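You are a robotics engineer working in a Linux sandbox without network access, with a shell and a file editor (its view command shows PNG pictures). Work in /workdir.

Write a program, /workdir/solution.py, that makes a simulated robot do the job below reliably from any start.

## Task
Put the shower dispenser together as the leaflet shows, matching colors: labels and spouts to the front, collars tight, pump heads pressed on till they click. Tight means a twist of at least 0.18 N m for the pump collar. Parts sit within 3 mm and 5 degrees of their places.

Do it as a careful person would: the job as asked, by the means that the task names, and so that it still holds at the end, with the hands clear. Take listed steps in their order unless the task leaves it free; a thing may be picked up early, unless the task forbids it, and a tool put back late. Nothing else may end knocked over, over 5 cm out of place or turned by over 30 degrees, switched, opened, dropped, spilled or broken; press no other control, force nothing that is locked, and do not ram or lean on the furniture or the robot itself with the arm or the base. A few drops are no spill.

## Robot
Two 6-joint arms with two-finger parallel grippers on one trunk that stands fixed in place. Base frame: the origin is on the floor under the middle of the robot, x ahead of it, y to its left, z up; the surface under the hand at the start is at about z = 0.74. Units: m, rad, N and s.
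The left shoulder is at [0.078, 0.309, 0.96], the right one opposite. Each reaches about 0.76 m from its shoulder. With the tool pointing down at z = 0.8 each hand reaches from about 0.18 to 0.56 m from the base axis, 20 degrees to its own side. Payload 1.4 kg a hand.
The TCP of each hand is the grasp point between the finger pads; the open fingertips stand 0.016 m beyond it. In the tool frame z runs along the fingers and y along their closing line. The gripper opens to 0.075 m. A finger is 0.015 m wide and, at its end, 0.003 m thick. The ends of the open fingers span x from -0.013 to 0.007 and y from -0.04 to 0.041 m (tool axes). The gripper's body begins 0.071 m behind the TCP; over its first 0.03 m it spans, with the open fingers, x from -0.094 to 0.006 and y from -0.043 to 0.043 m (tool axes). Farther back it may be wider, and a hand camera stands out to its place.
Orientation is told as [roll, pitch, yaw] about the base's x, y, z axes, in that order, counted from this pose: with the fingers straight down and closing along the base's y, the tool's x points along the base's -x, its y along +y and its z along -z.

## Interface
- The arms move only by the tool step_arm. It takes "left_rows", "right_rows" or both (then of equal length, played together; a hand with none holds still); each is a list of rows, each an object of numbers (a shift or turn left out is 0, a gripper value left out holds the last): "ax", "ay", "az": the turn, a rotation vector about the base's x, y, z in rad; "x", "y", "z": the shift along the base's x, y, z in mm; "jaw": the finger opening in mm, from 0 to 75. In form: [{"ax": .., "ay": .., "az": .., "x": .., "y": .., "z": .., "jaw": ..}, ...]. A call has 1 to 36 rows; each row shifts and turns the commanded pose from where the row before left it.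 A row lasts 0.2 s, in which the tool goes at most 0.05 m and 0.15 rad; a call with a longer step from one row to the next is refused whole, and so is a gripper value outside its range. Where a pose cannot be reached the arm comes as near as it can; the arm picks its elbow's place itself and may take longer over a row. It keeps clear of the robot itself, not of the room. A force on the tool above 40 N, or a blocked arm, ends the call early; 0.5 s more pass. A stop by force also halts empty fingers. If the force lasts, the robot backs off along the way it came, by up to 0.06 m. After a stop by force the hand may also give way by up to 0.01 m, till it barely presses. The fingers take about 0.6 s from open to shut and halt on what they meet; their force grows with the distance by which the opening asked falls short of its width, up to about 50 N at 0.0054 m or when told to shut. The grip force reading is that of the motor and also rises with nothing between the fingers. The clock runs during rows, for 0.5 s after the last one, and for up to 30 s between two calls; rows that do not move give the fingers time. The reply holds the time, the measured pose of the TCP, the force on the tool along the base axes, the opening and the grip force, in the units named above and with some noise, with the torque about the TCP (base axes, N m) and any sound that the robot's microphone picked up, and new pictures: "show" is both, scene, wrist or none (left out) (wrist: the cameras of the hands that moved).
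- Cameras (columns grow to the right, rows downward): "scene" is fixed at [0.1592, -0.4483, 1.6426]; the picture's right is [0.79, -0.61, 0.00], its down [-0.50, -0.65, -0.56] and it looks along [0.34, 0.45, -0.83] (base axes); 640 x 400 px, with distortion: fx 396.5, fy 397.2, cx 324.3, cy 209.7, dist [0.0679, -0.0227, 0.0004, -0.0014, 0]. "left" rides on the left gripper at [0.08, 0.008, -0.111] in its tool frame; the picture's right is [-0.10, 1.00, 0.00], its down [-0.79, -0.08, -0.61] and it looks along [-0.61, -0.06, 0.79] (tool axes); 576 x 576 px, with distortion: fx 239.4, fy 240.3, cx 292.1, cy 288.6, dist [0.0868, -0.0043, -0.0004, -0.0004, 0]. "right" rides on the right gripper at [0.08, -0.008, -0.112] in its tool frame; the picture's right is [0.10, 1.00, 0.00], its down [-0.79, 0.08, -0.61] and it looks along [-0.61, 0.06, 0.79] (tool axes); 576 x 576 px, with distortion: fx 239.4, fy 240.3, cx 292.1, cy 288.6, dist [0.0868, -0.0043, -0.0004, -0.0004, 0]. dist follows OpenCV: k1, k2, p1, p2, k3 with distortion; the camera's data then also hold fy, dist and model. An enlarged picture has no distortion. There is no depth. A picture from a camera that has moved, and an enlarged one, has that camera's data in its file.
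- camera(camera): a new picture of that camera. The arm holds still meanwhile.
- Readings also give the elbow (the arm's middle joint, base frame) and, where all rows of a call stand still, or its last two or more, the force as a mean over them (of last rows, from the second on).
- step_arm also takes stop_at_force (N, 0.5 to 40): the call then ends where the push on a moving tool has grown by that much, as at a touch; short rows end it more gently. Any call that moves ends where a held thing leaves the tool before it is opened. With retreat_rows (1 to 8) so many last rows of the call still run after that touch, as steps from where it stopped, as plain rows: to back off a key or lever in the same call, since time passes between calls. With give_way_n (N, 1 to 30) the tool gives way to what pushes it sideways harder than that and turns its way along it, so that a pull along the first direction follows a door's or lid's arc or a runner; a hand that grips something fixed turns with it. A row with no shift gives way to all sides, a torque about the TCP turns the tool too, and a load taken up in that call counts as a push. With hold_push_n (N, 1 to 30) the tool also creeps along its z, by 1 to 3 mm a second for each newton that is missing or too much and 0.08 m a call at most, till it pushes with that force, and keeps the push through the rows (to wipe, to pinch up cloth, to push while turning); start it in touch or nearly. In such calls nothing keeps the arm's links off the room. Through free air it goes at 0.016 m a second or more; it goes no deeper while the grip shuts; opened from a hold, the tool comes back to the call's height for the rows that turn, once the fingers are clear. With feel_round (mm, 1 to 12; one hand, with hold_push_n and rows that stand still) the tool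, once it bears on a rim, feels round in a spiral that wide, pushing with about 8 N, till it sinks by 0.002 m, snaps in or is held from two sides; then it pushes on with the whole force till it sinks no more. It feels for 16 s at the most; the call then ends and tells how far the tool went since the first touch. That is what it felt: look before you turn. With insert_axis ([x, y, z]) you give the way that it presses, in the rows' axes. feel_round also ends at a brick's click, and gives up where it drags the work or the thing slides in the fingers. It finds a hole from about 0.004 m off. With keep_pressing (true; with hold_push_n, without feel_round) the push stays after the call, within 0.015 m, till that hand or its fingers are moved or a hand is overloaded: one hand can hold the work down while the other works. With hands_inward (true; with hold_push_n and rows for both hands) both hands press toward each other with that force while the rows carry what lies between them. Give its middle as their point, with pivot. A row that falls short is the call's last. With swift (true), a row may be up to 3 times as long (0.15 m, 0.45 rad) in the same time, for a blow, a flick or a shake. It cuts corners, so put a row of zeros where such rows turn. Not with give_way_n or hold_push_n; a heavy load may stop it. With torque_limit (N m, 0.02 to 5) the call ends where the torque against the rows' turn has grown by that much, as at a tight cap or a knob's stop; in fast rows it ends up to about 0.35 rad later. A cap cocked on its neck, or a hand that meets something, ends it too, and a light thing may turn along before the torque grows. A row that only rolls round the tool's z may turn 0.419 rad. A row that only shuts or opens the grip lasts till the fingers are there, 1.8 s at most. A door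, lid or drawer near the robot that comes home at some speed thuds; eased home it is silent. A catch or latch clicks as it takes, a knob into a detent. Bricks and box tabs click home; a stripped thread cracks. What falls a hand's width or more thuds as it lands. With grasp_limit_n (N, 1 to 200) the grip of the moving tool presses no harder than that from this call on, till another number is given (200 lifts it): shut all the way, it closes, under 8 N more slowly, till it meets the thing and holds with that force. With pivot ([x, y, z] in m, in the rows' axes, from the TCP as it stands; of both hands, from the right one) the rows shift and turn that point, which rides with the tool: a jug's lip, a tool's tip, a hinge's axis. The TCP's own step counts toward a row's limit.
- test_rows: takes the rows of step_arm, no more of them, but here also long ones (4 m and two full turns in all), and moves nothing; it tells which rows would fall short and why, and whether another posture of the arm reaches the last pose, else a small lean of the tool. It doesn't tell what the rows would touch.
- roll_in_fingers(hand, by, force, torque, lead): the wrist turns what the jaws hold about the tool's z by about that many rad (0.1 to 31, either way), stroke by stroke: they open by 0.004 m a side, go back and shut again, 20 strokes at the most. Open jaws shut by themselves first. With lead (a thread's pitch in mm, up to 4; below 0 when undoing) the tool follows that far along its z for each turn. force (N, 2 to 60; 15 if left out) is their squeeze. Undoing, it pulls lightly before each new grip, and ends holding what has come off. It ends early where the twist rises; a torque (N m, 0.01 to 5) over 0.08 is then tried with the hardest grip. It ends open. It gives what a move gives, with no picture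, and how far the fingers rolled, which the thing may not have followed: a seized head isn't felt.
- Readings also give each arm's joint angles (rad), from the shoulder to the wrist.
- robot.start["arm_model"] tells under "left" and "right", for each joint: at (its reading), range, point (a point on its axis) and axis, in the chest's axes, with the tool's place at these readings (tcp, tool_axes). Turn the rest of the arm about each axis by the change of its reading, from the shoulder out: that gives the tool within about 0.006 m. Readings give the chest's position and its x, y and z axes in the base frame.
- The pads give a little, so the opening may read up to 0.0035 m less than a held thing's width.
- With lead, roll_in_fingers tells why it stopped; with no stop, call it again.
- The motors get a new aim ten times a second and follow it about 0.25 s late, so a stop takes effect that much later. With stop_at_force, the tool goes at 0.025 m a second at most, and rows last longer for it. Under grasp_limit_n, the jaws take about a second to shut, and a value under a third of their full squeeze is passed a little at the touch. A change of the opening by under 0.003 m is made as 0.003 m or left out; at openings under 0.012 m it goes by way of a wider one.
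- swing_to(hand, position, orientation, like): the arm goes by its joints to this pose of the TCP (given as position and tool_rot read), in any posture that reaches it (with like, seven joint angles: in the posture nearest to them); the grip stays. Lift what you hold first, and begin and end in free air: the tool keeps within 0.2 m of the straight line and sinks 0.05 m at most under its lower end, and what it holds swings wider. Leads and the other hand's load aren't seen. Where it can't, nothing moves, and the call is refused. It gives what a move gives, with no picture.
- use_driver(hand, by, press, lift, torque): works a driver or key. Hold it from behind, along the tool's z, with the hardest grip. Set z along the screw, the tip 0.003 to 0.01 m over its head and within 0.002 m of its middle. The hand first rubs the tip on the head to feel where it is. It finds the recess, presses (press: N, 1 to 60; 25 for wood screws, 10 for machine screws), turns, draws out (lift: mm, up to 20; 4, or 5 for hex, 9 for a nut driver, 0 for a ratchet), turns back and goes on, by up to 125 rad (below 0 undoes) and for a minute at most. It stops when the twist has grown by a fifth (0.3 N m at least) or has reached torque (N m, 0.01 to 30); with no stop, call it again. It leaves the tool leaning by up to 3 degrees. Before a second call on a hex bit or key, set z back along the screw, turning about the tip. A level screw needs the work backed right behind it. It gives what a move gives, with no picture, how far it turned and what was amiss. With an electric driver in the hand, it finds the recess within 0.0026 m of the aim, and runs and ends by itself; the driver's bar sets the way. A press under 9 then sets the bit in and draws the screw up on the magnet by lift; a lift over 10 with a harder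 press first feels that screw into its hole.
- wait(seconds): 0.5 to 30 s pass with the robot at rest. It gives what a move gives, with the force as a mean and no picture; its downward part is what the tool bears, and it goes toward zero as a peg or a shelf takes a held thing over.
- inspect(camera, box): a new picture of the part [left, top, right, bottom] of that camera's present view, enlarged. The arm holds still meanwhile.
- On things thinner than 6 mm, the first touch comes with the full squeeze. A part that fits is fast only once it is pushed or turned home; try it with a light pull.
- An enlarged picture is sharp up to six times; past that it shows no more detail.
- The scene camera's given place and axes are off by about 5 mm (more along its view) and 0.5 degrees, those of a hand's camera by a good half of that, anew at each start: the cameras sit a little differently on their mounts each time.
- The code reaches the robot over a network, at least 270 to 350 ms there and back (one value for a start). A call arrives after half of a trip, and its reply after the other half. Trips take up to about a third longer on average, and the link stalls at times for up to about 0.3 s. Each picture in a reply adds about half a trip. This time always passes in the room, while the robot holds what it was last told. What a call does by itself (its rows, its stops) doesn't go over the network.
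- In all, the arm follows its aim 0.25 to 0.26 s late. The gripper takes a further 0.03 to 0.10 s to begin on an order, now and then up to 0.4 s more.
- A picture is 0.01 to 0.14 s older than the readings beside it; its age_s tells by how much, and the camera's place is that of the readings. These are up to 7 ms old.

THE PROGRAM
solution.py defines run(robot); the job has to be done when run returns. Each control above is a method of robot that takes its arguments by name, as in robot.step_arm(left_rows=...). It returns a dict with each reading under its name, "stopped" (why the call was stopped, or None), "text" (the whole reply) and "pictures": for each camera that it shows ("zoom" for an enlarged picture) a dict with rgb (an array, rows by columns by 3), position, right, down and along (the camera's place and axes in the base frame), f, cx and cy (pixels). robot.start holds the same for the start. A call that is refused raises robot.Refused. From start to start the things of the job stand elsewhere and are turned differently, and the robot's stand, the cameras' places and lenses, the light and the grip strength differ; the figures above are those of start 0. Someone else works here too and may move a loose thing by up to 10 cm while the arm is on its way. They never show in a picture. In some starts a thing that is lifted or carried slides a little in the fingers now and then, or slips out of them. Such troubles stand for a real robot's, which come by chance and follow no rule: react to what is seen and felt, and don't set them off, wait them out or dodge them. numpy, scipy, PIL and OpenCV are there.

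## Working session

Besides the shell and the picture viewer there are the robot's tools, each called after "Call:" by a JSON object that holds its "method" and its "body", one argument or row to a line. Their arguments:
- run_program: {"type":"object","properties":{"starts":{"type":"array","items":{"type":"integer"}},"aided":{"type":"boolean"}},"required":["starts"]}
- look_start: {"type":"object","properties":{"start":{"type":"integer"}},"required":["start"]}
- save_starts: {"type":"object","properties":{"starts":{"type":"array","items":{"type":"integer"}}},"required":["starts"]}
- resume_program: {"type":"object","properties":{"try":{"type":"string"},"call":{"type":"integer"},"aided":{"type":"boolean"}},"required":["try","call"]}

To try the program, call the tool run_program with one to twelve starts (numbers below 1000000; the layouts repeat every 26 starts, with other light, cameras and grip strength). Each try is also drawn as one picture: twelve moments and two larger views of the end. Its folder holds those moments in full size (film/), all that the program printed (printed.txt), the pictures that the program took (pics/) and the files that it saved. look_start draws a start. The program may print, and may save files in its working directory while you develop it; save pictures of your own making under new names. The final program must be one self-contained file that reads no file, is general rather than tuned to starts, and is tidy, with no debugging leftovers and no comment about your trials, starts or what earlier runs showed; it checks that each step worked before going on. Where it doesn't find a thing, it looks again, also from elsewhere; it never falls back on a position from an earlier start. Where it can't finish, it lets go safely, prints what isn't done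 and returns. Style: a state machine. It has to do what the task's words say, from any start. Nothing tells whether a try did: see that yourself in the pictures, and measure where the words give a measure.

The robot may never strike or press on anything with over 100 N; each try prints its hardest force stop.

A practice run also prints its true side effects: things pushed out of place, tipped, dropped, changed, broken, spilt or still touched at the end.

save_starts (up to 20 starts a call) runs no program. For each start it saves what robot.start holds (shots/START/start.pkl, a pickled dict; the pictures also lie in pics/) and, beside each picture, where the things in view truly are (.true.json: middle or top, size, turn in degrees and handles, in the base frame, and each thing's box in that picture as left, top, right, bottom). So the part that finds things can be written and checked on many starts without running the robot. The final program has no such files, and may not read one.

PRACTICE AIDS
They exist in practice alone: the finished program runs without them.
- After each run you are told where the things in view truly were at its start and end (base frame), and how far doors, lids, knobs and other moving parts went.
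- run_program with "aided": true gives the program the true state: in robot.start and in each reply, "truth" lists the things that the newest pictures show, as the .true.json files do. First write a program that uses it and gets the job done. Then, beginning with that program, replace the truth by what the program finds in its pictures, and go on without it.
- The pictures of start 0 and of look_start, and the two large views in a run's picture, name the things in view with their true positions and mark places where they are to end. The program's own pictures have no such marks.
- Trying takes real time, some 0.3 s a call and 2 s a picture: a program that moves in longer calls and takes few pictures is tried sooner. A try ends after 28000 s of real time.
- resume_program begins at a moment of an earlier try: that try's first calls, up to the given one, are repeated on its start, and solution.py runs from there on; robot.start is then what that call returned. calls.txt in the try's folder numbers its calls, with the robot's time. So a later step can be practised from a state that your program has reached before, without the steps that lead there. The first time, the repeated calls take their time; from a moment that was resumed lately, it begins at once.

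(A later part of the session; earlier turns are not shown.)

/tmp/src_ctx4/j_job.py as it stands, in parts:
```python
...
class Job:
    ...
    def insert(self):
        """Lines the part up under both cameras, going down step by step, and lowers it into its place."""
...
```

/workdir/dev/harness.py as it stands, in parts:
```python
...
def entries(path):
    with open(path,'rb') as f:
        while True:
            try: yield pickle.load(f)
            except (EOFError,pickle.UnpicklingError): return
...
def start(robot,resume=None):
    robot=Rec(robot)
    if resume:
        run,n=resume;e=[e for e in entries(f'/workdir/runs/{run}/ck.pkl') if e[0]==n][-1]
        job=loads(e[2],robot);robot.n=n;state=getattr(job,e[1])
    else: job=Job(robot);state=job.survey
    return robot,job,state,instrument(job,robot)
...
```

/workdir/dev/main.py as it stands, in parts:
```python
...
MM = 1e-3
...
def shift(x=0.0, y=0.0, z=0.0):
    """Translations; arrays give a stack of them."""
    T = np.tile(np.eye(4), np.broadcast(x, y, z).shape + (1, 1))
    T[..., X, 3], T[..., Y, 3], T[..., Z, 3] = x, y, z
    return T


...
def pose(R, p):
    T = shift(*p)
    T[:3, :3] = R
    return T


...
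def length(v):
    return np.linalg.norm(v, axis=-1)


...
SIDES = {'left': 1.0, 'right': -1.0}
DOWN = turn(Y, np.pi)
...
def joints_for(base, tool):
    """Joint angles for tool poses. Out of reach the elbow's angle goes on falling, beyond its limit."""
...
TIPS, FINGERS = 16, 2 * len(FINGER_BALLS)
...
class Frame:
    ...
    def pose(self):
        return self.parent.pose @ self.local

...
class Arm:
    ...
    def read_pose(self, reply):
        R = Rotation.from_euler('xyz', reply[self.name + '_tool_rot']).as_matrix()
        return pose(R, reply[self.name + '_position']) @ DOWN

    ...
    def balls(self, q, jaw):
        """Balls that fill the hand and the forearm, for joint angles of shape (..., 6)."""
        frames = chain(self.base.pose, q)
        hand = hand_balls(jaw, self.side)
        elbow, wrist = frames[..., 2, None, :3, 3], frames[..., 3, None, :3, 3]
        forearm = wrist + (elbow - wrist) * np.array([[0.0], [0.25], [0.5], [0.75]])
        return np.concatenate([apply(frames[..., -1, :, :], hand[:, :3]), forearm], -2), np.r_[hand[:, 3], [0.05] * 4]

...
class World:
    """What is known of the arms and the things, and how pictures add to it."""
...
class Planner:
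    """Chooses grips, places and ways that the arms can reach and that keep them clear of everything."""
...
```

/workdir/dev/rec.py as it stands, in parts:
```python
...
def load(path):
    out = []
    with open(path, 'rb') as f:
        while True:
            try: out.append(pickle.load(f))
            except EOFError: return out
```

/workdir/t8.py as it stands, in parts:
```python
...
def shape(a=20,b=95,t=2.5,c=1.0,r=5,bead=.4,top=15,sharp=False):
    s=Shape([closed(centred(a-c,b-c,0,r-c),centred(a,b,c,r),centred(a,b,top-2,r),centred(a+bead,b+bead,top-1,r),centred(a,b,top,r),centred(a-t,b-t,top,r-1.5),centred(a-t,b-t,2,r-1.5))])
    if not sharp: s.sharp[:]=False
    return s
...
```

Call:
{"method": "run_program", "body": {
  "starts": [52,58,60,63],
  "aided": true
}}

```text
start 52: the program ran to its end; ended at 1155 s after 712 calls; force stops 0; side effects: none; picture: runs/020_start52/film.png
truly, at the start (base frame, m): square shampoo bottle middle [0.536, 0.308, 0.812], turned 41.0 degrees; dip tube pump middle [0.658, -0.23, 0.831], turned -90.0 degrees; square conditioner bottle middle [0.563, 0.21, 0.812], turned 172.0 degrees; dip tube pump middle [0.658, -0.28, 0.831], turned -90.0 degrees; square body wash bottle middle [0.664, 0.173, 0.812], turned 139.0 degrees; dip tube pump middle [0.658, -0.33, 0.831], turned -90.0 degrees; bamboo neck yoke middle [0.453, -0.275, 0.763], turned -90.0 degrees; long drip trough middle [0.431, 0.025, 0.755], turned 127.0 degrees; pump collar middle [0.553, -0.21, 0.757], turned -90.0 degrees; teal pump head middle [0.463, 0.294, 0.759], turned 178.0 degrees; pump collar middle [0.553, -0.275, 0.757], turned -90.0 degrees; purple pump head middle [0.432, 0.151, 0.759], turned -110.0 degrees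; pump collar middle [0.553, -0.34, 0.757], turned -90.0 degrees; orange pump head middle [0.431, 0.225, 0.759], turned -90.0 degrees; dispenser board middle [0.548, -0.02, 0.803], turned -90.0 degrees; bamboo dispenser holder middle [0.593, -0.02, 0.766], turned -90.0 degrees
truly, at the end (base frame, m): square shampoo bottle middle [0.589, 0.039, 0.82], turned -92.0 degrees; dip tube pump middle [0.589, 0.039, 0.849], turned -74.0 degrees; square conditioner bottle middle [0.587, -0.028, 0.82], turned -91.0 degrees; dip tube pump middle [0.586, -0.028, 0.849], turned -69.0 degrees; square body wash bottle middle [0.585, -0.097, 0.82], turned -92.0 degrees; dip tube pump middle [0.585, -0.096, 0.849], turned -67.0 degrees; bamboo neck yoke middle [0.587, -0.028, 0.864], turned -92.0 degrees; long drip trough middle [0.529, -0.026, 0.763], turned 89.0 degrees; pump collar middle [0.589, 0.039, 0.881], turned -85.0 degrees; teal pump head middle [0.573, 0.039, 0.92], turned -91.0 degrees; pump collar middle [0.587, -0.028, 0.881], turned -90.0 degrees; purple pump head middle [0.57, -0.028, 0.92], turned -93.0 degrees; pump collar middle [0.585, -0.097, 0.881], turned -82.0 degrees; orange pump head middle [0.569, -0.096, 0.92], turned -92.0 degrees
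The dispenser is together.

start 58: the program ran to its end; ended at 1055 s after 635 calls; force stops 0; side effects: none; picture: runs/020_start58/film.png
truly, at the start (base frame, m): square shampoo bottle middle [0.508, 0.376, 0.812], turned -64.0 degrees; dip tube pump middle [0.608, -0.13, 0.831], turned -90.0 degrees; square conditioner bottle middle [0.77, 0.351, 0.766], turned -5.0 degrees; dip tube pump middle [0.608, -0.18, 0.831], turned -90.0 degrees; square body wash bottle middle [0.606, 0.274, 0.812], turned -111.0 degrees; dip tube pump middle [0.608, -0.23, 0.831], turned -90.0 degrees; bamboo neck yoke middle [0.403, -0.175, 0.763], turned -90.0 degrees; long drip trough middle [0.434, 0.139, 0.755], turned 96.0 degrees; pump collar middle [0.503, -0.11, 0.757], turned -90.0 degrees; teal pump head middle [0.382, 0.396, 0.759], turned -75.0 degrees; pump collar middle [0.503, -0.175, 0.757], turned -90.0 degrees; purple pump head middle [0.375, 0.223, 0.759], turned 0.0 degrees; pump collar middle [0.503, -0.24, 0.757], turned -90.0 degrees; orange pump head middle [0.381, 0.325, 0.759], turned -90.0 degrees
truly, at the end (base frame, m): square shampoo bottle middle [0.534, 0.148, 0.82], turned -90.0 degrees; dip tube pump middle [0.534, 0.149, 0.849], turned -68.0 degrees; square conditioner bottle middle [0.535, 0.079, 0.82], turned -91.0 degrees; dip tube pump middle [0.534, 0.079, 0.849], turned -66.0 degrees; square body wash bottle middle [0.535, 0.011, 0.82], turned -90.0 degrees; dip tube pump middle [0.535, 0.011, 0.849], turned -74.0 degrees; bamboo neck yoke middle [0.535, 0.079, 0.864], turned -90.0 degrees; long drip trough middle [0.476, 0.079, 0.763], turned 90.0 degrees; pump collar middle [0.534, 0.148, 0.881],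 turned -87.0 degrees; teal pump head middle [0.517, 0.149, 0.92], turned -90.0 degrees; pump collar middle [0.535, 0.079, 0.881], turned -107.0 degrees; purple pump head middle [0.518, 0.08, 0.92], turned -91.0 degrees; pump collar middle [0.535, 0.011, 0.881], turned -88.0 degrees; orange pump head middle [0.519, 0.012, 0.92], turned -91.0 degrees
308 approach the left arm was stopped: left hand out of reach, approached as far as the arm can
The dispenser is together.

start 60: the simulator could not run this start; take another

start 63: the program ran to its end; ended at 9164 s after 4459 calls; force stops 0; side effects: none; picture: runs/020_start63/film.png
truly, at the start (base frame, m): square shampoo bottle middle [0.615, 0.468, 0.785], turned -174.0 degrees; dip tube pump middle [0.508, -0.08, 0.831], turned -90.0 degrees; square conditioner bottle middle [0.391, 0.335, 0.812], turned 109.0 degrees; dip tube pump middle [0.508, -0.13, 0.831], turned -90.0 degrees; square body wash bottle middle [0.527, 0.324, 0.812], turned 175.0 degrees; dip tube pump middle [0.508, -0.18, 0.831], turned -90.0 degrees; bamboo neck yoke middle [0.303, -0.125, 0.763], turned -90.0 degrees; long drip trough middle [0.324, 0.154, 0.755], turned 99.0 degrees; pump collar middle [0.403, -0.06, 0.757], turned -90.0 degrees; teal pump head middle [0.282, 0.446, 0.759], turned -75.0 degrees; pump collar middle [0.403, -0.125, 0.757], turned -90.0 degrees; purple pump head middle [0.3, 0.319, 0.759], turned 125.0 degrees; pump collar middle [0.4, -0.201, 0.757], turned 53.0 degrees; orange pump head middle [0.281, 0.375, 0.759], turned -90.0 degrees; dispenser board middle [0.398, 0.13, 0.803], turned -90.0 degrees; bamboo dispenser holder middle [0.443, 0.13, 0.766], turned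 -90.0 degrees
truly, at the end (base frame, m): square shampoo bottle middle [0.467, 0.199, 0.82], turned -90.0 degrees; dip tube pump middle [0.467, 0.199, 0.849], turned -74.0 degrees; square conditioner bottle middle [0.467, 0.131, 0.82], turned -92.0 degrees; dip tube pump middle [0.467, 0.13, 0.849], turned -72.0 degrees; square body wash bottle middle [0.466, 0.063, 0.82], turned -91.0 degrees; dip tube pump middle [0.466, 0.063, 0.849], turned -71.0 degrees; bamboo neck yoke middle [0.467, 0.131, 0.864], turned -91.0 degrees; long drip trough middle [0.409, 0.131, 0.763], turned 89.0 degrees; pump collar middle [0.467, 0.199, 0.881], turned -39.0 degrees; teal pump head middle [0.45, 0.199, 0.92], turned -90.0 degrees; pump collar middle [0.467, 0.131, 0.881], turned -28.0 degrees; purple pump head middle [0.45, 0.131, 0.92], turned -92.0 degrees; pump collar middle [0.466, 0.063, 0.881], turned 51.0 degrees; orange pump head middle [0.45, 0.064, 0.92], turned -92.0 degrees; dispenser board middle [0.396, 0.131, 0.803], turned -90.0 degrees; bamboo dispenser holder middle [0.441, 0.131, 0.766], turned -90.0 degrees
178 approach the left arm was stopped: left hand out of reach, approached as far as the arm can
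202 grasp the left arm was stopped: left hand out of reach, approached as far as the arm can
617 align out of the reach of the left arm
4399 align out of the reach of the left arm
The dispenser is together.
```

```bash
cd /workdir; ls runs | tail -5; grep -c . runs/020_start63/log.txt; grep "==\|TROUBLE" runs/020_start63/log.txt | awk '{print $1,$2,$4,$5,$6,$7,$9,$11}' | awk '{k=$3" "$4" "$5; if(k!=p) print; p=k}' | sed -n '1,200p' | cut -c1-70 | paste - - | column -t -s$'\t' | head -120
```

```text
019_start54
020_start52
020_start58
020_start60
020_start63
10556bash: column: command not found
```

```bash
cd /workdir && grep "==\|TROUBLE" runs/020_start63/log.txt | grep -v "choose\|recover" | awk '{print $1,$2,$4,$5,$6,$7,$9,$11,$12}' > /tmp/s63; wc -l /tmp/s63; grep -n "release\|arm\|reach" /tmp/s63 | awk 'NR<40 || NR%12==0' | cut -c1-80 | paste - -; cat runs/020_start60/printed.txt | tail; ls runs/020_start60; tail -3 runs/020_start60/log.txt
```

```text
792 /tmp/s63
11:50 86 release trough left lean head cpu 14	19:68 124 release orange bottle left 14 80 STAGE
27:94 166 release purple bottle left 15 -90 cpu	33:109 206 release teal bottle left 28 -99 STAGE
41:135 247 release orange bottle left 14 -6 cpu	49:157 298 release teal bottle left 67 10 STAGE
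55:172 331 release teal bottle left 7 -40 STAGE	58:178 344 the left arm was left out of
63:191 376 release teal bottle right 1 160 STAGE	67:202 395 the left arm was left out of
74:237 442 release teal bottle left 5 20 cpu	82:263 486 release yoke left lean head cpu 77
90:285 522 release pump 1 left 44 -20 cpu	98:307 557 release pump 2 left 51 -19 cpu
106:329 590 release pump 3 right 42 39 cpu	116:357 634 release collar 1 left 11 -21 cpu
126:397 695 release collar 2 left 22 -18 cpu	136:426 737 release collar 3 right 35 36 cpu
138:430 740 reach collar 1 right 35 37 cpu	145:472 843 reach collar 2 left 5 93 cpu
152:513 940 reach collar 3 left 6 84 cpu	167:594 1087 release orange head left 17 -23 cpu
173:617 1127 out of the reach the arm 	176:622 1143 release purple head left 4 -162 STAGE
185:657 1191 release teal head left 14 -2 cpu	770:4399 9048 out of the reach the arm 
773:4403 9062 release purple head left 11 -59 STAGE	779:4418 9096 release purple head right 1 1 STAGE
788:4448 9141 release purple head left 19 -5 cpu	
ck.pkl
log.txt
ov.pkl
pics
printed.txt
rec.pkl
solution.py
3048 183    doubt
3048 183    see 3048 purple bottle 0.13/470 d=7.0 2.3deg
3049 183    search purple bottle False 
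```

```bash
cd /workdir && sed -n 165,215p /tmp/s63 | cut -c1-70 | paste - -; grep -n "^59[5-9] \|^6[0-2][0-9] " runs/020_start63/log.txt | cut -c1-150 | head -70; echo; grep "==\|TROUBLE" runs/020_start60/log.txt | awk '{print $1,$2,$4,$5,$6,$7,$9,$11,$12}' | sed -n '1,90p' | paste - - -; tail -30 runs/020_start60/log.txt
```

```text
587 1082 lower orange head left 16 -23 cpu	587 1082 press orange head left 16 -23 cpu
594 1087 release orange head left 17 -23 cpu	596 1094 verify orange head left 17 -23 cpu
598 1094 approach purple head left 17 -23 cpu	601 1094 grasp purple head left 6 73 cpu
607 1107 carry purple head left 6 73 cpu	608 1118 align purple head left 6 -142 cpu
617 1127 out of the reach the arm 	618 1130 carry purple head left 4 -145 cpu
620 1140 put_down purple head left 3 -162 STAGE	622 1143 release purple head left 4 -162 STAGE
624 1146 verify purple head left 4 -162 STAGE	631 1146 approach teal head left 12 0 cpu
634 1146 grasp teal head left 12 15 cpu	641 1172 carry teal head left 12 14 cpu
642 1179 align teal head left 15 -2 cpu	647 1183 enter teal head left 15 -2 cpu
651 1188 lower teal head left 13 -2 cpu	651 1188 press teal head left 13 -2 cpu
657 1191 release teal head left 14 -2 cpu	659 1197 verify teal head left 14 -2 cpu
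661 1197 approach purple head left 14 -2 cpu	666 1197 approach purple head left 17 -32 cpu
677 1197 approach purple head left 13 -0 cpu	682 1197 approach purple head left 18 -31 cpu
693 1197 approach purple head left 12 -0 cpu	698 1197 approach purple head left 17 -32 cpu
702 1197 approach purple head left 18 -43 cpu	712 1197 approach purple head left 12 0 cpu
717 1197 approach purple head left 18 -31 cpu	728 1197 approach purple head left 12 -0 cpu
733 1197 approach purple head left 18 -32 cpu	744 1197 approach purple head left 12 0 cpu
755 1197 approach purple head left 11 -0 cpu	766 1197 approach purple head left 12 0 cpu
771 1197 approach purple head left 18 -31 cpu	782 1197 approach purple head left 12 -1 cpu
787 1197 approach purple head left 18 -31 cpu	798 1197 approach purple head left 12 -0 cpu
803 1197 approach purple head left 18 -32 cpu	807 1197 approach purple head left 17 -43 cpu
817 1197 approach purple head left 13 0 cpu	822 1197 approach purple head left 18 -31 cpu
826 1197 approach purple head left 17 -42 cpu	836 1197 approach purple head left 12 0 cpu
841 1197 approach purple head left 17 -32 cpu	852 1197 approach purple head left 12 0 cpu
863 1197 approach purple head left 12 1 cpu	868 1197 approach purple head left 18 -32 cpu
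879 1197 approach purple head left 12 0 cpu	
1378:596 1094 == verify orange head left lean 17 head -23  cpu 124
1379:598 1094    see 597 orange bottle 0.87/48 d=0.3 0.1deg
1380:598 1094    see 597 yoke 0.64/223 d=0.6 0.1deg
1381:598 1094    see 597 pump 3 0.82/19 d=0.3 0.0deg
1382:598 1094    see 597 collar 3 0.41/250 d=0.3 0.2deg
1383:598 1094    see 597 orange head 0.78/383 d=0.3 0.4deg
1384:598 1094    see 598 orange bottle 0.82/38 d=0.9 0.1deg
1385:598 1094    see 598 yoke 0.60/221 d=0.5 0.1deg
1386:598 1094    see 598 pump 3 0.71/85 d=0.7 0.0deg
1387:598 1094    see 598 collar 3 0.51/266 d=1.5 0.1deg
1388:598 1094    see 598 orange head 0.70/292 d=0.6 0.1deg
1389:598 1094    doubt
1390:598 1094    see 597 orange head 0.77/382 d=1.0 0.4deg
1391:598 1094    see 598 orange head 0.72/291 d=1.9 0.2deg
1392:598 1094    see 598 collar 3 0.69/270 d=4.2 0.2deg
1393:598 1094    see 597 collar 3 0.46/259 d=1.9 0.1deg
1394:598 1094    see 597 yoke 0.68/175 d=1.3 0.2deg
1395:598 1094    see 598 yoke 0.59/231 d=0.7 0.1deg
1396:598 1094    see 598 pump 3 0.75/89 d=0.6 0.1deg
1397:598 1094    see 597 orange bottle 0.83/48 d=0.5 0.3deg
1398:598 1094    see 598 orange bottle 0.75/40 d=0.9 0.2deg
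1399:598 1094    see 597 pump 3 0.84/20 d=0.5 0.1deg
1400:598 1094 DONE orange head [ 0.  -0.   0.5] [ 0.  -0.2 -0.3] ([0.449, 0.064, 0.92], -92.0, 0)
1401:598 1094 == choose orange head left lean 17 head -23  cpu 125
1402:598 1094 == approach purple head left lean 17 head -23  cpu 125
1403:601 1094    see 601 purple head 0.63/400 d=2.8 0.4deg
1404:601 1094 == grasp purple head left lean 6 head 73  cpu 126
1405:603 1094    see 603 purple head 0.67/392 d=2.4 0.3deg
1406:604 1107   nudge [-0.18  0.    0.   -0.48  0.   -0.32] err [-0.14 -0.2   0.23  0.02  0.02 -0.41] lead [-0.27  0.33  0.02 -0.93 -0.06 -0.22]
1407:604 1107   settle 1 calls [-1.43 -0.74  0.85]
1408:607 1107    see 607 purple head 0.58/241 d=0.5 0.6deg
1409:607 1107 == carry purple head left lean 6 head 73  cpu 126
1410:608 1118 == align purple head left lean 6 head -142  cpu 126
1411:608 1118   miss 1.8 h 25.8 [-1.1   1.42]
1412:610 1118    see 609 purple bottle 0.41/69 d=2.2 1.1deg
1413:610 1118    see 609 yoke 0.55/205 d=1.0 0.5deg
1414:610 1118    see 609 pump 2 0.85/72 d=1.2 0.7deg
1415:610 1118    see 609 collar 2 0.47/239 d=3.3 0.9deg
1416:610 1118    see 609 purple head 0.46/190 d=0.4 0.2deg
1417:610 1118    see 610 purple bottle 0.58/77 d=0.6 0.1deg
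1418:610 1118    see 610 yoke 0.67/181 d=0.6 0.2deg
1419:610 1118    see 610 pump 2 0.62/93 d=0.7 0.2deg
1420:610 1118    see 610 collar 2 0.47/195 d=1.8 0.6deg
1421:610 1118    see 610 purple head 0.31/176 d=0.9 0.1deg
1422:610 1118    doubt
1423:610 1118    see 609 collar 2 0.52/242 d=4.8 0.9deg
1424:610 1118    see 609 yoke 0.64/182 d=3.8 0.3deg
1425:610 1118    see 610 collar 2 0.57/191 d=5.5 0.7deg
1426:610 1118    see 609 purple head 0.46/189 d=1.8 1.2deg
1427:610 1118    see 610 yoke 0.69/167 d=2.1 0.6deg
1428:610 1118    see 610 purple head 0.30/180 d=0.7 0.2deg
1429:610 1118    see 610 pump 2 0.60/94 d=0.8 0.2deg
1430:610 1118    see 610 purple bottle 0.59/79 d=0.5 0.6deg
1431:610 1118    see 609 pump 2 0.81/75 d=0.3 0.3deg
1432:610 1118    see 609 purple bottle 0.39/60 d=0.7 0.5deg
1433:610 1118   miss 1.4 h 24.3 [-1.27 -0.35]
1434:613 1118    see 612 purple bottle 0.54/47 d=0.4 0.0deg
1435:613 1118    see 612 yoke 0.53/194 d=0.8 0.3deg
1436:613 1118    see 612 pump 2 0.87/49 d=1.4 0.1deg
1437:613 1118    see 612 collar 2 0.44/242 d=1.2 0.3deg
1438:613 1118    see 612 purple head 0.48/190 d=0.1 0.2deg
1439:613 1118    see 613 purple bottle 0.59/83 d=0.3 0.0deg
1440:613 1118    see 613 yoke 0.64/188 d=0.6 0.1deg
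1441:613 1118    see 613 pump 2 0.59/76 d=0.2 0.1deg
1442:613 1118    see 613 collar 2 0.50/208 d=1.5 0.4deg
1443:613 1118    see 613 purple head 0.28/185 d=1.9 0.4deg
1444:613 1118    doubt
1445:613 1118    see 612 collar 2 0.50/244 d=3.7 0.5deg
1446:613 1118    see 613 collar 2 0.60/210 d=4.5 1.0deg
1447:613 1118    see 612 yoke 0.64/187 d=3.0 0.9deg

0 0 survey cpu 1    	18 0 choose cpu 9    	18 0 approach trough right lean head cpu 9
21 0 grasp trough right lean head cpu 10	27 45 carry trough right lean head cpu 10	29 53 align trough right lean head cpu 10
34 56 enter trough right lean head cpu 11	35 59 align trough right lean head cpu 11	41 65 enter trough right lean head cpu 12
43 68 lower trough right lean head cpu 12	43 68 release trough right lean head cpu 12	45 71 verify trough right lean head cpu 12
47 71 choose trough right lean head cpu 12	47 71 approach orange bottle left 61 -59 cpu	50 71 grasp orange bottle left 45 -69 cpu
56 84 carry orange bottle left 45 -68 cpu	57 92 align orange bottle left 44 -20 cpu	75 115 enter orange bottle left 45 -19 cpu
77 118 lower orange bottle left 45 -18 cpu	78 120 release orange bottle left 45 -18 cpu	80 123 verify orange bottle left 45 -19 cpu
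82 123 choose orange bottle left 45 -19 cpu	82 123 approach teal bottle left 45 -19 cpu	86 123 grasp teal bottle left 30 -33 cpu
92 139 carry teal bottle left 30 -33 cpu	93 145 align teal bottle left 30 -10 cpu	103 157 enter teal bottle left 29 -9 cpu
108 163 align teal bottle left 30 -10 cpu	119 175 enter teal bottle left 30 -10 cpu	121 179 lower teal bottle left 29 -10 cpu
122 180 release teal bottle left 30 -10 cpu	124 183 verify teal bottle left 29 -10 cpu	126 183 choose teal bottle left 29 -10 cpu
126 183 approach purple bottle left 29 -10 STAGE	134 183 choose purple bottle left 21 -20 STAGE	134 183 approach purple bottle left 21 -20 STAGE
139 183 choose purple bottle left 30 -20 STAGE	139 183 approach purple bottle left 30 -20 STAGE	146 183 choose purple bottle left 28 -10 STAGE
146 183 approach purple bottle left 28 -10 STAGE	151 183 choose purple bottle left 29 -20 STAGE	151 183 approach purple bottle left 29 -20 STAGE
156 183 choose purple bottle left 29 -10 STAGE	156 183 approach purple bottle left 29 -10 STAGE	161 183 choose purple bottle left 29 -20 STAGE
161 183 approach purple bottle left 29 -20 STAGE	166 183 choose purple bottle left 29 -20 STAGE	166 183 approach purple bottle left 29 -20 STAGE
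171 183 choose purple bottle left 30 -20 STAGE	171 183 approach purple bottle left 30 -20 STAGE	176 183 choose purple bottle left 29 -9 STAGE
176 183 approach purple bottle left 29 -9 STAGE	181 183 choose purple bottle left 29 -20 STAGE	181 183 approach purple bottle left 29 -20 STAGE
186 183 choose purple bottle left 30 -20 STAGE	186 183 approach purple bottle left 30 -20 STAGE	191 183 choose purple bottle left 29 -20 STAGE
191 183 approach purple bottle left 29 -20 STAGE	198 183 choose purple bottle left 29 -10 STAGE	198 183 approach purple bottle left 29 -10 STAGE
203 183 choose purple bottle left 29 -20 STAGE	203 183 approach purple bottle left 29 -20 STAGE	210 183 choose purple bottle left 28 -10 STAGE
210 183 approach purple bottle left 28 -10 STAGE	215 183 choose purple bottle left 30 -20 STAGE	215 183 approach purple bottle left 30 -20 STAGE
222 183 choose purple bottle left 28 -10 STAGE	222 183 approach purple bottle left 28 -10 STAGE	227 183 choose purple bottle left 29 -20 STAGE
227 183 approach purple bottle left 29 -20 STAGE	232 183 choose purple bottle left 29 -20 STAGE	232 183 approach purple bottle left 29 -20 STAGE
237 183 choose purple bottle left 30 -21 STAGE	237 183 approach purple bottle left 30 -21 STAGE	242 183 choose purple bottle left 29 -10 STAGE
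242 183 approach purple bottle left 29 -10 STAGE	247 183 choose purple bottle left 29 -20 STAGE	247 183 approach purple bottle left 29 -20 STAGE
252 183 choose purple bottle left 29 -20 STAGE	252 183 approach purple bottle left 29 -20 STAGE	257 183 choose purple bottle left 29 -20 STAGE
257 183 approach purple bottle left 29 -20 STAGE	262 183 choose purple bottle left 29 -10 STAGE	262 183 approach purple bottle left 29 -10 STAGE
267 183 choose purple bottle left 29 -20 STAGE	267 183 approach purple bottle left 29 -20 STAGE	272 183 choose purple bottle left 29 -20 STAGE
272 183 approach purple bottle left 29 -20 STAGE	277 183 choose purple bottle left 30 -20 STAGE	277 183 approach purple bottle left 30 -20 STAGE
3033 183    search purple bottle False 
3034 183    see 3034 teal bottle 0.86/65 d=1.3 0.3deg
3034 183    see 3034 teal head 0.00/0 d=0.0 0.0deg
3034 183    see 3034 orange head 0.00/0 d=0.0 0.0deg
3034 183    search purple bottle True [0.65 0.41 0.78]
3034 183 == choose purple bottle left lean 28 head -10 STAGE cpu 3916
3034 183 == approach purple bottle left lean 28 head -10 STAGE cpu 3922
3036 183    see 3036 purple bottle 0.15/472 d=6.5 1.8deg
3036 183    doubt
3036 183    see 3036 purple bottle 0.14/473 d=6.8 1.9deg
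3037 183    search purple bottle False 
3039 183    search purple bottle True [0.67 0.41 0.77]
3039 183 == choose purple bottle left lean 30 head -20 STAGE cpu 3923
3039 183 == approach purple bottle left lean 30 head -20 STAGE cpu 3928
3041 183    see 3041 purple bottle 0.13/479 d=2.5 2.9deg
3041 183    doubt
3041 183    see 3041 purple bottle 0.16/460 d=11.2 3.5deg
3042 183    search purple bottle False 
3044 183    search purple bottle False 
3045 183    search purple bottle False 
3046 183    see 3046 teal bottle 0.83/71 d=1.2 0.2deg
3046 183    see 3046 teal head 0.00/0 d=0.0 0.0deg
3046 183    see 3046 orange head 0.00/0 d=0.0 0.0deg
3046 183    search purple bottle True [0.65 0.41 0.78]
3046 183 == choose purple bottle left lean 29 head -10 STAGE cpu 3931
3046 183 == approach purple bottle left lean 29 head -10 STAGE cpu 3936
3048 183    see 3048 purple bottle 0.13/471 d=7.0 2.3deg
3048 183    doubt
3048 183    see 3048 purple bottle 0.13/470 d=7.0 2.3deg
3049 183    search purple bottle False 
```

```bash
cd /workdir && du -sh runs/020_*; df -h /workdir | tail -1; for s in 60 63; do python3 - $s <<'E'
import sys,pickle,os
s=sys.argv[1];N={'60':175,'63':720}[s]
for f in ('rec','ov','ck'):
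    p=f'/workdir/runs/020_start{s}/{f}.pkl';fh=open(p,'rb');pos=0
    while True:
        try: e=pickle.load(fh)
        except Exception: break
        if e[0]>N: break
        pos=fh.tell()
    fh.close();os.truncate(p,pos)
d=f'/workdir/runs/020_start{s}/pics'
for k,x in enumerate(sorted(os.listdir(d))):
    if k>600: os.remove(d+'/'+x)
E
done; du -sh runs/020_*; grep "^12[6-9] \|^13[0-9] " runs/020_start60/log.txt | cut -c1-120; grep "^66[0-9] \|^67[0-7] " runs/020_start63/log.txt | cut -c1-120;  python3 dev/tr.py 020_start60 0 140 conditioner | grep "|" | cut -c1-200;  python3 dev/tr.py 020_start63 600 680 "purple pump" | grep "|" | cut -c1-200
```

```text
287M	runs/020_start52
282M	runs/020_start58
1.9G	runs/020_start60
2.0G	runs/020_start63
/dev/vda        252G  8.0G   74G  10% /
287M	runs/020_start52
282M	runs/020_start58
203M	runs/020_start60
303M	runs/020_start63
126 183    see 125 holder 0.76/260 d=1.4 0.2deg
126 183    see 125 teal bottle 0.59/462 d=0.2 0.7deg
126 183    see 126 holder 0.64/277 d=0.6 0.1deg
126 183    see 126 teal bottle 0.54/330 d=0.7 0.6deg
126 183 DONE teal bottle [ 0.2 -0.5 -0.6] [-0.1 -0.1 -0.3] ([0.519, 0.048, 0.82], -90.0, 0)
126 183 == choose teal bottle left lean 29 head -10  cpu 23
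126 183 == approach purple bottle left lean 29 head -10 STAGE cpu 31
128 183    see 128 purple bottle 0.10/454 d=4.6 0.5deg
128 183    doubt
128 183    see 128 purple bottle 0.09/426 d=10.6 0.6deg
129 183    search purple bottle False 
131 183    search purple bottle False 
132 183    search purple bottle False 
134 183    see 134 teal bottle 0.86/34 d=1.6 0.2deg
134 183    see 134 teal head 0.00/0 d=0.0 0.0deg
134 183    see 134 purple head 0.00/0 d=0.0 0.0deg
134 183    see 134 orange head 0.00/0 d=0.0 0.0deg
134 183    search purple bottle True [0.66 0.38 0.77]
134 183 == choose purple bottle left lean 21 head -20 STAGE cpu 35
134 183 == approach purple bottle left lean 21 head -20 STAGE cpu 42
136 183    see 136 purple bottle 0.08/436 d=7.9 1.6deg
136 183    doubt
136 183    see 136 purple bottle 0.08/412 d=14.2 1.5deg
137 183    search purple bottle False 
139 183    search purple bottle True [0.68 0.38 0.77]
139 183 == choose purple bottle left lean 30 head -20 STAGE cpu 45
139 183 == approach purple bottle left lean 30 head -20 STAGE cpu 52
661 1197    see 660 teal bottle 0.57/55 d=2.3 0.4deg
661 1197    see 660 yoke 0.76/218 d=1.2 0.1deg
661 1197    see 660 pump 1 0.00/0 d=0.0 0.0deg
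661 1197    see 660 collar 1 0.45/219 d=1.0 0.1deg
661 1197    see 660 teal head 0.73/373 d=1.0 0.5deg
661 1197    see 661 teal bottle 0.73/30 d=1.0 0.1deg
661 1197    see 661 yoke 0.77/165 d=0.9 0.1deg
661 1197    see 661 pump 1 0.81/87 d=0.1 0.0deg
661 1197    see 661 collar 1 0.46/310 d=1.2 0.1deg
661 1197    see 661 teal head 0.67/351 d=0.6 0.1deg
661 1197    doubt
661 1197    see 660 teal head 0.66/371 d=1.3 0.1deg
661 1197    see 661 teal head 0.69/350 d=1.0 0.3deg
661 1197    see 661 collar 1 0.65/313 d=4.8 0.2deg
661 1197    see 660 collar 1 0.52/221 d=2.7 0.3deg
661 1197    see 660 yoke 0.78/218 d=1.1 0.1deg
661 1197    see 661 yoke 0.75/164 d=1.4 0.2deg
661 1197    see 661 pump 1 0.79/93 d=0.5 0.0deg
661 1197    see 660 teal bottle 0.90/50 d=0.6 0.0deg
661 1197    see 661 teal bottle 0.65/30 d=1.1 0.3deg
661 1197    see 660 pump 1 0.00/0 d=0.0 0.0deg
661 1197 DONE teal head [0.2 0.1 0.2] [-0.  -0.3  0.1] ([0.45, 0.199, 0.92], -90.0, 1)
661 1197 == choose teal head left lean 14 head -2  cpu 139
661 1197 == approach purple head left lean 14 head -2  cpu 139
665 1197    see 665 purple head 0.21/377 d=4.9 1.9deg
665 1197    doubt
665 1197    see 665 purple head 0.22/375 d=4.9 2.3deg
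666 1197    search purple head True [ 0.27 -0.05  0.76]
666 1197 == choose purple head left lean 17 head -32  cpu 140
666 1197 == approach purple head left lean 17 head -32  cpu 140
669 1197    see 669 purple head 0.33/390 d=3.9 1.0deg
669 1197    doubt
669 1197    see 669 purple head 0.34/391 d=3.7 1.8deg
670 1197    search purple head False 
674 1197    see 674 holder 0.55/257 d=6.0 0.6deg
674 1197    see 674 rack 0.75/226 d=0.9 0.1deg
674 1197    see 674 orange bottle 0.56/23 d=0.7 0.1deg
674 1197    see 674 trough 0.75/150 d=0.3 0.3deg
674 1197    see 674 pump 3 0.00/0 d=0.0 0.0deg
674 1197    see 674 collar 3 0.00/0 d=0.0 0.0deg
674 1197    search purple head False 
675 1197    see 675 holder 0.59/266 d=0.1 0.1deg
675 1197    see 675 rack 0.81/85 d=0.4 0.1deg
675 1197    see 675 purple bottle 0.00/0 d=0.0 0.0deg
675 1197    see 675 orange bottle 0.00/0 d=0.0 0.0deg
675 1197    see 675 yoke 0.00/0 d=0.0 0.0deg
675 1197    see 675 trough 0.65/126 d=0.4 0.1deg
675 1197    see 675 pump 2 0.00/0 d=0.0 0.0deg
675 1197    see 675 pump 3 0.00/0 d=0.0 0.0deg
675 1197    see 675 collar 3 0.00/0 d=0.0 0.0deg
675 1197    see 675 orange head 0.00/0 d=0.0 0.0deg
675 1197    search purple head False 
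677 1197    see 677 holder 0.54/228 d=4.1 0.5deg
677 1197    see 677 rack 0.78/502 d=0.6 0.1deg
677 1197    see 677 orange bottle 0.75/53 d=0.9 0.0deg
677 1197    see 677 trough 0.67/159 d=0.2 0.1deg
677 1197    see 677 pump 3 0.00/0 d=0.0 0.0deg
677 1197    see 677 collar 3 0.00/0 d=0.0 0.0deg
677 1197    see 677 orange head 0.00/0 d=0.0 0.0deg
677 1197    search purple head True [ 0.27 -0.05  0.76]
677 1197 == choose purple head left lean 13 head -0  cpu 142
677 1197 == approach purple head left lean 13 head -0  cpu 142
0 star r t0 n0 p[348, -251, 995] F[-1, 0, 0] Tz0.01 w75.0 g0 | condit (657, 367, 779) y133 t87
55 step l t88 n4 p[571, 180, 918] F[2, -1, -2] Tz0.00 w22.8 g56 | condit (657, 368, 779) y133 t87
600 step l t1102 n19 p[284, 307, 800] F[0, 0, 2] Tz0.00 w49.2 g0 | purphea (299, 320, 759) y125 t0
605 step l t1108 n1 p[283, 309, 774] F[0, 1, 2] Tz-0.01 w22.9 g53 | purphea (296, 326, 760) y145 t1
606 step l t1110 n4 p[283, 309, 823] F[-2, -1, -2] Tz0.00 w22.9 g53 | purphea (296, 326, 808) y145 t0
607 insp l | purphea (297, 326, 809) y145 t0
608 step l t1118 n33 p[468, 131, 960] F[-7, 4, -2] Tz-0.04 w22.9 g53 | purphea (450, 125, 946) y-70 t0
609 insp l | purphea (450, 125, 945) y-70 t0
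611 step l t1122 n2 p[470, 135, 950] F[5, -4, 2] Tz0.05 w22.9 g53 | purphea (450, 128, 936) y-73 t2
612 insp l | purphea (451, 128, 936) y-73 t2
614 step l t1125 n4 p[469, 134, 951] F[1, -1, -1] Tz0.02 w22.9 g53 | purphea (450, 128, 937) y-73 t2
615 step l t1127 n4 p[470, 136, 955] F[2, -2, 1] Tz0.00 w22.9 g53 | purphea (451, 129, 941) y-73 t2
618 step l t1130 n3 p[468, 136, 973] F[-4, 2, -2] Tz-0.01 w22.9 g53 | purphea (449, 130, 959) y-73 t2
619 step r t1137 n12 p[279, -377, 1064] F[-2, 0, -3] Tz0.02 w75.1 g0 | purphea (450, 130, 960) y-73 t2
620 step l t1140 n14 p[302, -52, 810] F[0, -1, 2] Tz0.01 w22.9 g53 | purphea (279, -55, 795) y-90 t8
622 step l t1143 n6 p[303, -50, 777] F[0, -1, 4] Tz0.00 w22.9 g53 | purphea (280, -53, 763) y-90 t9
623 step l t1144 n1 p[303, -49, 775] F[0, 0, 0] Tz0.02 w32.9 g0 | purphea (274, -54, 756) y-90 t23
```

```bash
cd /workdir && python3 ov.py 020_start60 128 134 136 s=.8 p=1 && cp v/a.png v/b.png && python3 ov.py 020_start63 607 624 665 s=.8 && python3 - <<'E'
import cv2,numpy as np
a,b=cv2.imread('/workdir/v/b.png'),cv2.imread('/workdir/v/a.png')
w=max(a.shape[1],b.shape[1]);f=lambda x:np.pad(x,((0,0),(0,w-x.shape[1]),(0,0)))
cv2.imwrite('/workdir/v/c.png',np.vstack([f(a),f(b)]))
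E
grep "purple bottle" runs/020_start60/log.txt | head -8;  python3 ov.py 020_start63 625 626 628 630 666 669 s=.6; grep "^62[0-9] \|^63[01] " runs/020_start63/log.txt | cut -c1-120
```

```text
8 0    search purple bottle False 
10 0    search purple bottle True [0.67 0.38 0.78]
12 0    see 12 purple bottle 0.34/201 d=1.6 0.8deg
14 0    see 14 purple bottle 0.27/147 d=4.4 0.6deg
126 183 == approach purple bottle left lean 29 head -10 STAGE cpu 31
128 183    see 128 purple bottle 0.10/454 d=4.6 0.5deg
128 183    see 128 purple bottle 0.09/426 d=10.6 0.6deg
129 183    search purple bottle False 
620 1140 == put_down purple head left lean 3 head -162 STAGE cpu 132
621 1140    see 621 purple head 0.45/223 d=0.9 0.2deg
621 1140    doubt
621 1140    see 621 purple head 0.44/224 d=1.7 0.7deg
622 1143 == release purple head left lean 4 head -162 STAGE cpu 132
622 1143   miss 1.2 h -1.9 [-0.98 -0.65]
624 1146 == verify purple head left lean 4 head -162 STAGE cpu 132
625 1146    see 625 purple head 0.31/321 d=5.0 0.8deg
625 1146    doubt
625 1146    see 625 purple head 0.26/306 d=4.9 2.8deg
625 1146 == choose purple head left lean 4 head -162 STAGE cpu 133
628 1146    see 628 holder 0.59/276 d=2.9 0.2deg
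628 1146    see 628 rack 0.77/396 d=1.2 0.1deg
628 1146    see 628 orange bottle 0.67/37 d=0.5 0.1deg
628 1146    see 628 trough 0.66/151 d=0.7 0.2deg
628 1146    see 628 pump 3 0.00/0 d=0.0 0.0deg
628 1146    see 628 collar 3 0.00/0 d=0.0 0.0deg
628 1146    see 628 orange head 0.00/0 d=0.0 0.0deg
628 1146    search purple head False 
629 1146    see 629 holder 0.56/303 d=0.5 0.0deg
629 1146    see 629 rack 0.74/111 d=0.3 0.1deg
629 1146    see 629 purple bottle 0.00/0 d=0.0 0.0deg
629 1146    see 629 orange bottle 0.51/17 d=0.4 0.1deg
629 1146    see 629 yoke 0.00/0 d=0.0 0.0deg
629 1146    see 629 trough 0.59/158 d=0.6 0.1deg
629 1146    see 629 pump 2 0.00/0 d=0.0 0.0deg
629 1146    see 629 pump 3 0.00/0 d=0.0 0.0deg
629 1146    see 629 collar 3 0.00/0 d=0.0 0.0deg
629 1146    see 629 orange head 0.00/0 d=0.0 0.0deg
629 1146    search purple head False 
631 1146    see 631 holder 0.55/246 d=2.5 0.3deg
631 1146    see 631 rack 0.77/503 d=0.7 0.1deg
631 1146    see 631 orange bottle 0.73/53 d=0.6 0.0deg
631 1146    see 631 trough 0.67/164 d=0.4 0.2deg
631 1146    see 631 pump 3 0.00/0 d=0.0 0.0deg
631 1146    see 631 collar 3 0.00/0 d=0.0 0.0deg
631 1146    see 631 orange head 0.00/0 d=0.0 0.0deg
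631 1146    search purple head True [ 0.27 -0.05  0.76]
631 1146 == choose purple head left lean 12 head 0 STAGE cpu 134
631 1146 == approach teal head left lean 12 head 0  cpu 134
```

View /workdir/v/c.png

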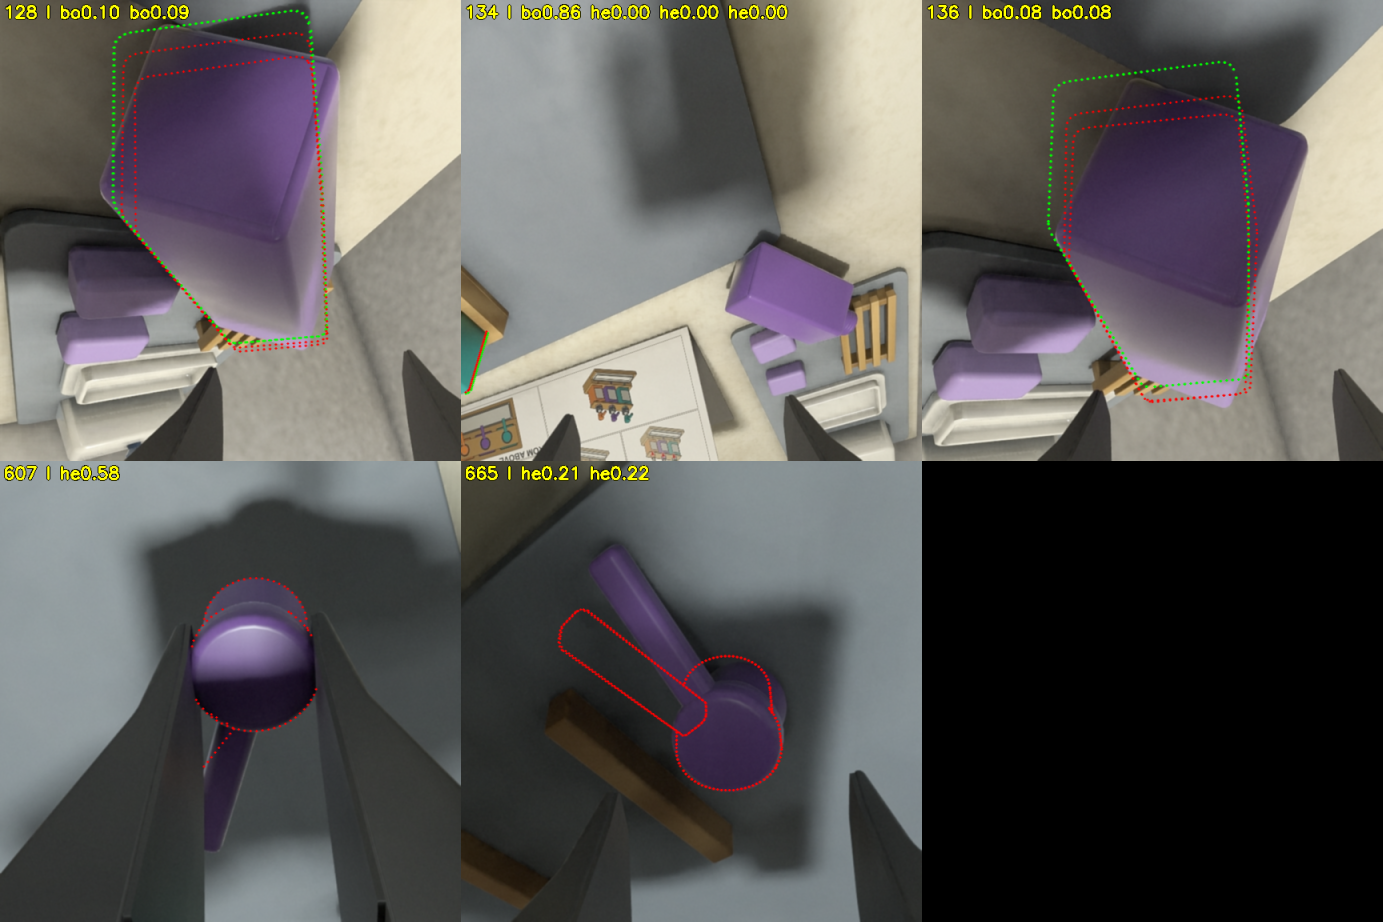

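```bash
cd /workdir && python3 - <<'E'
import sys;sys.path.insert(0,'/workdir/dev')
from harness import *
for run,ns in (('020_start58',[308]),('020_start63',[178,202])):
    cmd={}
    for n,name,kw,r,_ in entries(f'/workdir/runs/{run}/rec.pkl'):
        def rd(h): return pose(Rotation.from_euler('xyz',r[h+'_tool_rot']).as_matrix(),r[h+'_position'])@DOWN
        if n>max(ns): break
        if name=='start': cmd={h:rd(h) for h in SIDES};continue
        if name=='swing_to': cmd[kw['hand']]=pose(Rotation.from_euler('xyz',kw['orientation']).as_matrix(),kw['position'])@DOWN
        if name!='step_arm': continue
        h='left' if 'left_rows' in kw else 'right';M_=shift(.06,.3*SIDES[h],.96);path=[]
        for row in kw[h+'_rows']:
            T=cmd[h];cmd[h]=pose(Rotation.from_rotvec([row[k] for k in('ax','ay','az')]).as_matrix()@T[:3,:3],T[:3,3]+np.array([row[k] for k in 'xyz'])*MM);path.append(joints_for(M_,cmd[h]))
        if n in ns:
            print(run,n,[v for k,v in r.items() if 'reach' in k],np.degrees(r[h+'_joint angles']).round(),r[h+'_position'],r['right_position']);print(np.degrees(path).round()[::1 if len(path)<12 else 2].astype(int).tolist())
        if r['stopped']: cmd[h]=rd(h)
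E
python3 -c "
import pickle;s=pickle.load(open('/workdir/shots/0/start.pkl','rb'))
for j in s['arm_model']['left']['joints'] if isinstance(s['arm_model']['left'],dict) and 'joints' in s['arm_model']['left'] else s['arm_model']['left']: print(j)"
```

```text
020_start58 308 ['row 14 (row 14: the arm would meet the other arm; short by 0.015 m and 0.017 rad)'] [50. 35.  0. 89. 21. 97.  3.] [0.4058, -0.0777, 0.8728] [0.4018, -0.1448, 1.0749]
[[-19, 27, 86, 31, 0, -5], [-19, 20, 93, 34, 0, -5], [-19, 7, 105, 40, 0, -5], [-23, 7, 107, 39, 2, -3], [-31, 15, 102, 33, 3, -1], [-40, 24, 96, 27, 5, 1], [-49, 32, 91, 22, 7, 3], [-49, 43, 81, 17, 7, 3], [-49, 51, 72, 13, 7, 3], [-49, 61, 62, 9, 7, 3]]
020_start63 178 ['row 8 (row 8: the arm would meet the other arm; short by 0.006 m and 0.017 rad)'] [ 33.  11.   0. 101.  62.  89.  -9.] [0.3152, 0.1376, 0.9385] [0.4616, 0.0182, 1.0309]
[[17, -9, 95, 85, -2, -18], [10, -6, 96, 82, -2, -17], [2, -3, 97, 78, -2, -15], [-6, 1, 98, 74, -1, -14], [-13, 4, 99, 70, -1, -12], [-21, 6, 100, 67, -1, -11], [-28, 9, 101, 64, 0, -9], [-34, 12, 102, 60, 0, -8], [-40, 14, 103, 58, 0, -7], [-44, 16, 103, 56, 0, -6], [-46, 17, 104, 55, 0, -6]]
020_start63 202 ['row 4 (row 4: the arm would meet the other arm; short by 0.004 m and 0.0 rad)'] [ 45.  16.   0. 100.  61.  93.  24.] [0.2745, 0.0719, 0.9198] [0.4253, -0.0301, 1.0616]
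[[-45, 18, 106, 52, 3, 24], [-45, 17, 104, 55, 3, 24], [-45, 16, 101, 59, 3, 24], [-45, 15, 98, 63, 3, 24]]
at
range
point
axis
slides
tcp
tool_axes
```

```bash
cd /workdir && cat > /tmp/t21.py <<'E'
import sys;sys.path.insert(0,'/workdir/dev')
from harness import *
W=World(pickle.load(open('/workdir/shots/0/start.pkl','rb')));PL=Planner(W)
names=['f']*FINGERS+['b']*9+['m1','m2','m3','c1','c2','cam','w','fa1','fa2','fa3']
for run in sys.argv[1:]:
    out=[]
    for n,name,kw,r,_ in entries(f'/workdir/runs/{run}/rec.pkl'):
        if name!='step_arm': continue
        B=[]
        for a in W.arms:
            q=joints_for(a.mount,a.read_pose(r));B.append(a.balls(q,r[a.name+'_gripper_width']))
        D=length(B[0][0][:,None]-B[1][0])-B[0][1][:,None]-B[1][1];i,j=np.unravel_index(D.argmin(),D.shape)
        o=any('reach' in k for k in r)
        out.append((round(D.min()*1e3),n,names[i],names[j],'OUT' if o else ''))
    print(run,sorted(out)[:14],[x for x in out if x[-1]])
E
python3 /tmp/t21.py 020_start58 020_start63 020_start52 019_start54 019_start163
```

```text
020_start58 [(37, 308, 'm3', 'f', 'OUT'), (47, 127, 'f', 'f', ''), (50, 370, 'cam', 'f', ''), (54, 289, 'w', 'f', ''), (54, 416, 'fa1', 'f', ''), (54, 426, 'fa1', 'f', ''), (54, 428, 'fa1', 'f', ''), (54, 432, 'fa1', 'f', ''), (54, 434, 'fa1', 'f', ''), (54, 438, 'fa1', 'f', ''), (54, 440, 'fa1', 'f', ''), (54, 444, 'fa1', 'f', ''), (55, 123, 'f', 'f', ''), (55, 412, 'cam', 'f', '')] [(37, 308, 'm3', 'f', 'OUT')]
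020_start63 [(32, 202, 'w', 'f', 'OUT'), (36, 196, 'w', 'f', ''), (38, 200, 'w', 'f', ''), (38, 201, 'w', 'f', ''), (39, 198, 'w', 'f', ''), (43, 370, 'w', 'f', ''), (46, 42, 'b', 'f', ''), (46, 335, 'fa1', 'f', ''), (47, 52, 'b', 'f', ''), (47, 341, 'fa1', 'f', ''), (48, 45, 'b', 'f', ''), (48, 48, 'b', 'f', ''), (49, 39, 'b', 'f', ''), (49, 49, 'b', 'f', '')] [(54, 178, 'm3', 'f', 'OUT'), (32, 202, 'w', 'f', 'OUT')]
020_start52 [(37, 660, 'f', 'w', ''), (37, 661, 'f', 'w', ''), (37, 662, 'f', 'w', ''), (37, 663, 'f', 'w', ''), (39, 657, 'f', 'w', ''), (40, 656, 'f', 'w', ''), (42, 673, 'f', 'w', ''), (43, 152, 'f', 'f', ''), (44, 19, 'f', 'f', ''), (44, 653, 'f', 'w', ''), (45, 667, 'f', 'w', ''), (47, 146, 'f', 'f', ''), (47, 148, 'f', 'b', ''), (47, 150, 'f', 'b', '')] []
019_start54 [(24, 386, 'w', 'f', ''), (36, 379, 'fa1', 'f', ''), (37, 451, 'w', 'f', ''), (39, 414, 'w', 'f', ''), (43, 420, 'w', 'f', ''), (44, 443, 'w', 'f', ''), (46, 381, 'fa2', 'f', ''), (49, 383, 'fa2', 'f', ''), (49, 384, 'fa2', 'f', ''), (50, 19, 'b', 'f', ''), (50, 385, 'fa2', 'f', ''), (52, 587, 'cam', 'f', ''), (52, 634, 'w', 'f', ''), (53, 26, 'b', 'f', '')] []
019_start163 [(38, 375, 'cam', 'f', ''), (39, 70, 'b', 'f', ''), (44, 326, 'cam', 'f', ''), (51, 389, 'w', 'f', ''), (51, 396, 'w', 'f', ''), (52, 37, 'b', 'f', ''), (52, 40, 'b', 'f', ''), (52, 41, 'b', 'f', ''), (52, 42, 'b', 'f', ''), (52, 403, 'w', 'f', ''), (53, 379, 'cam', 'f', ''), (53, 385, 'w', 'f', ''), (53, 391, 'w', 'f', ''), (53, 410, 'w', 'f', '')] []
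```

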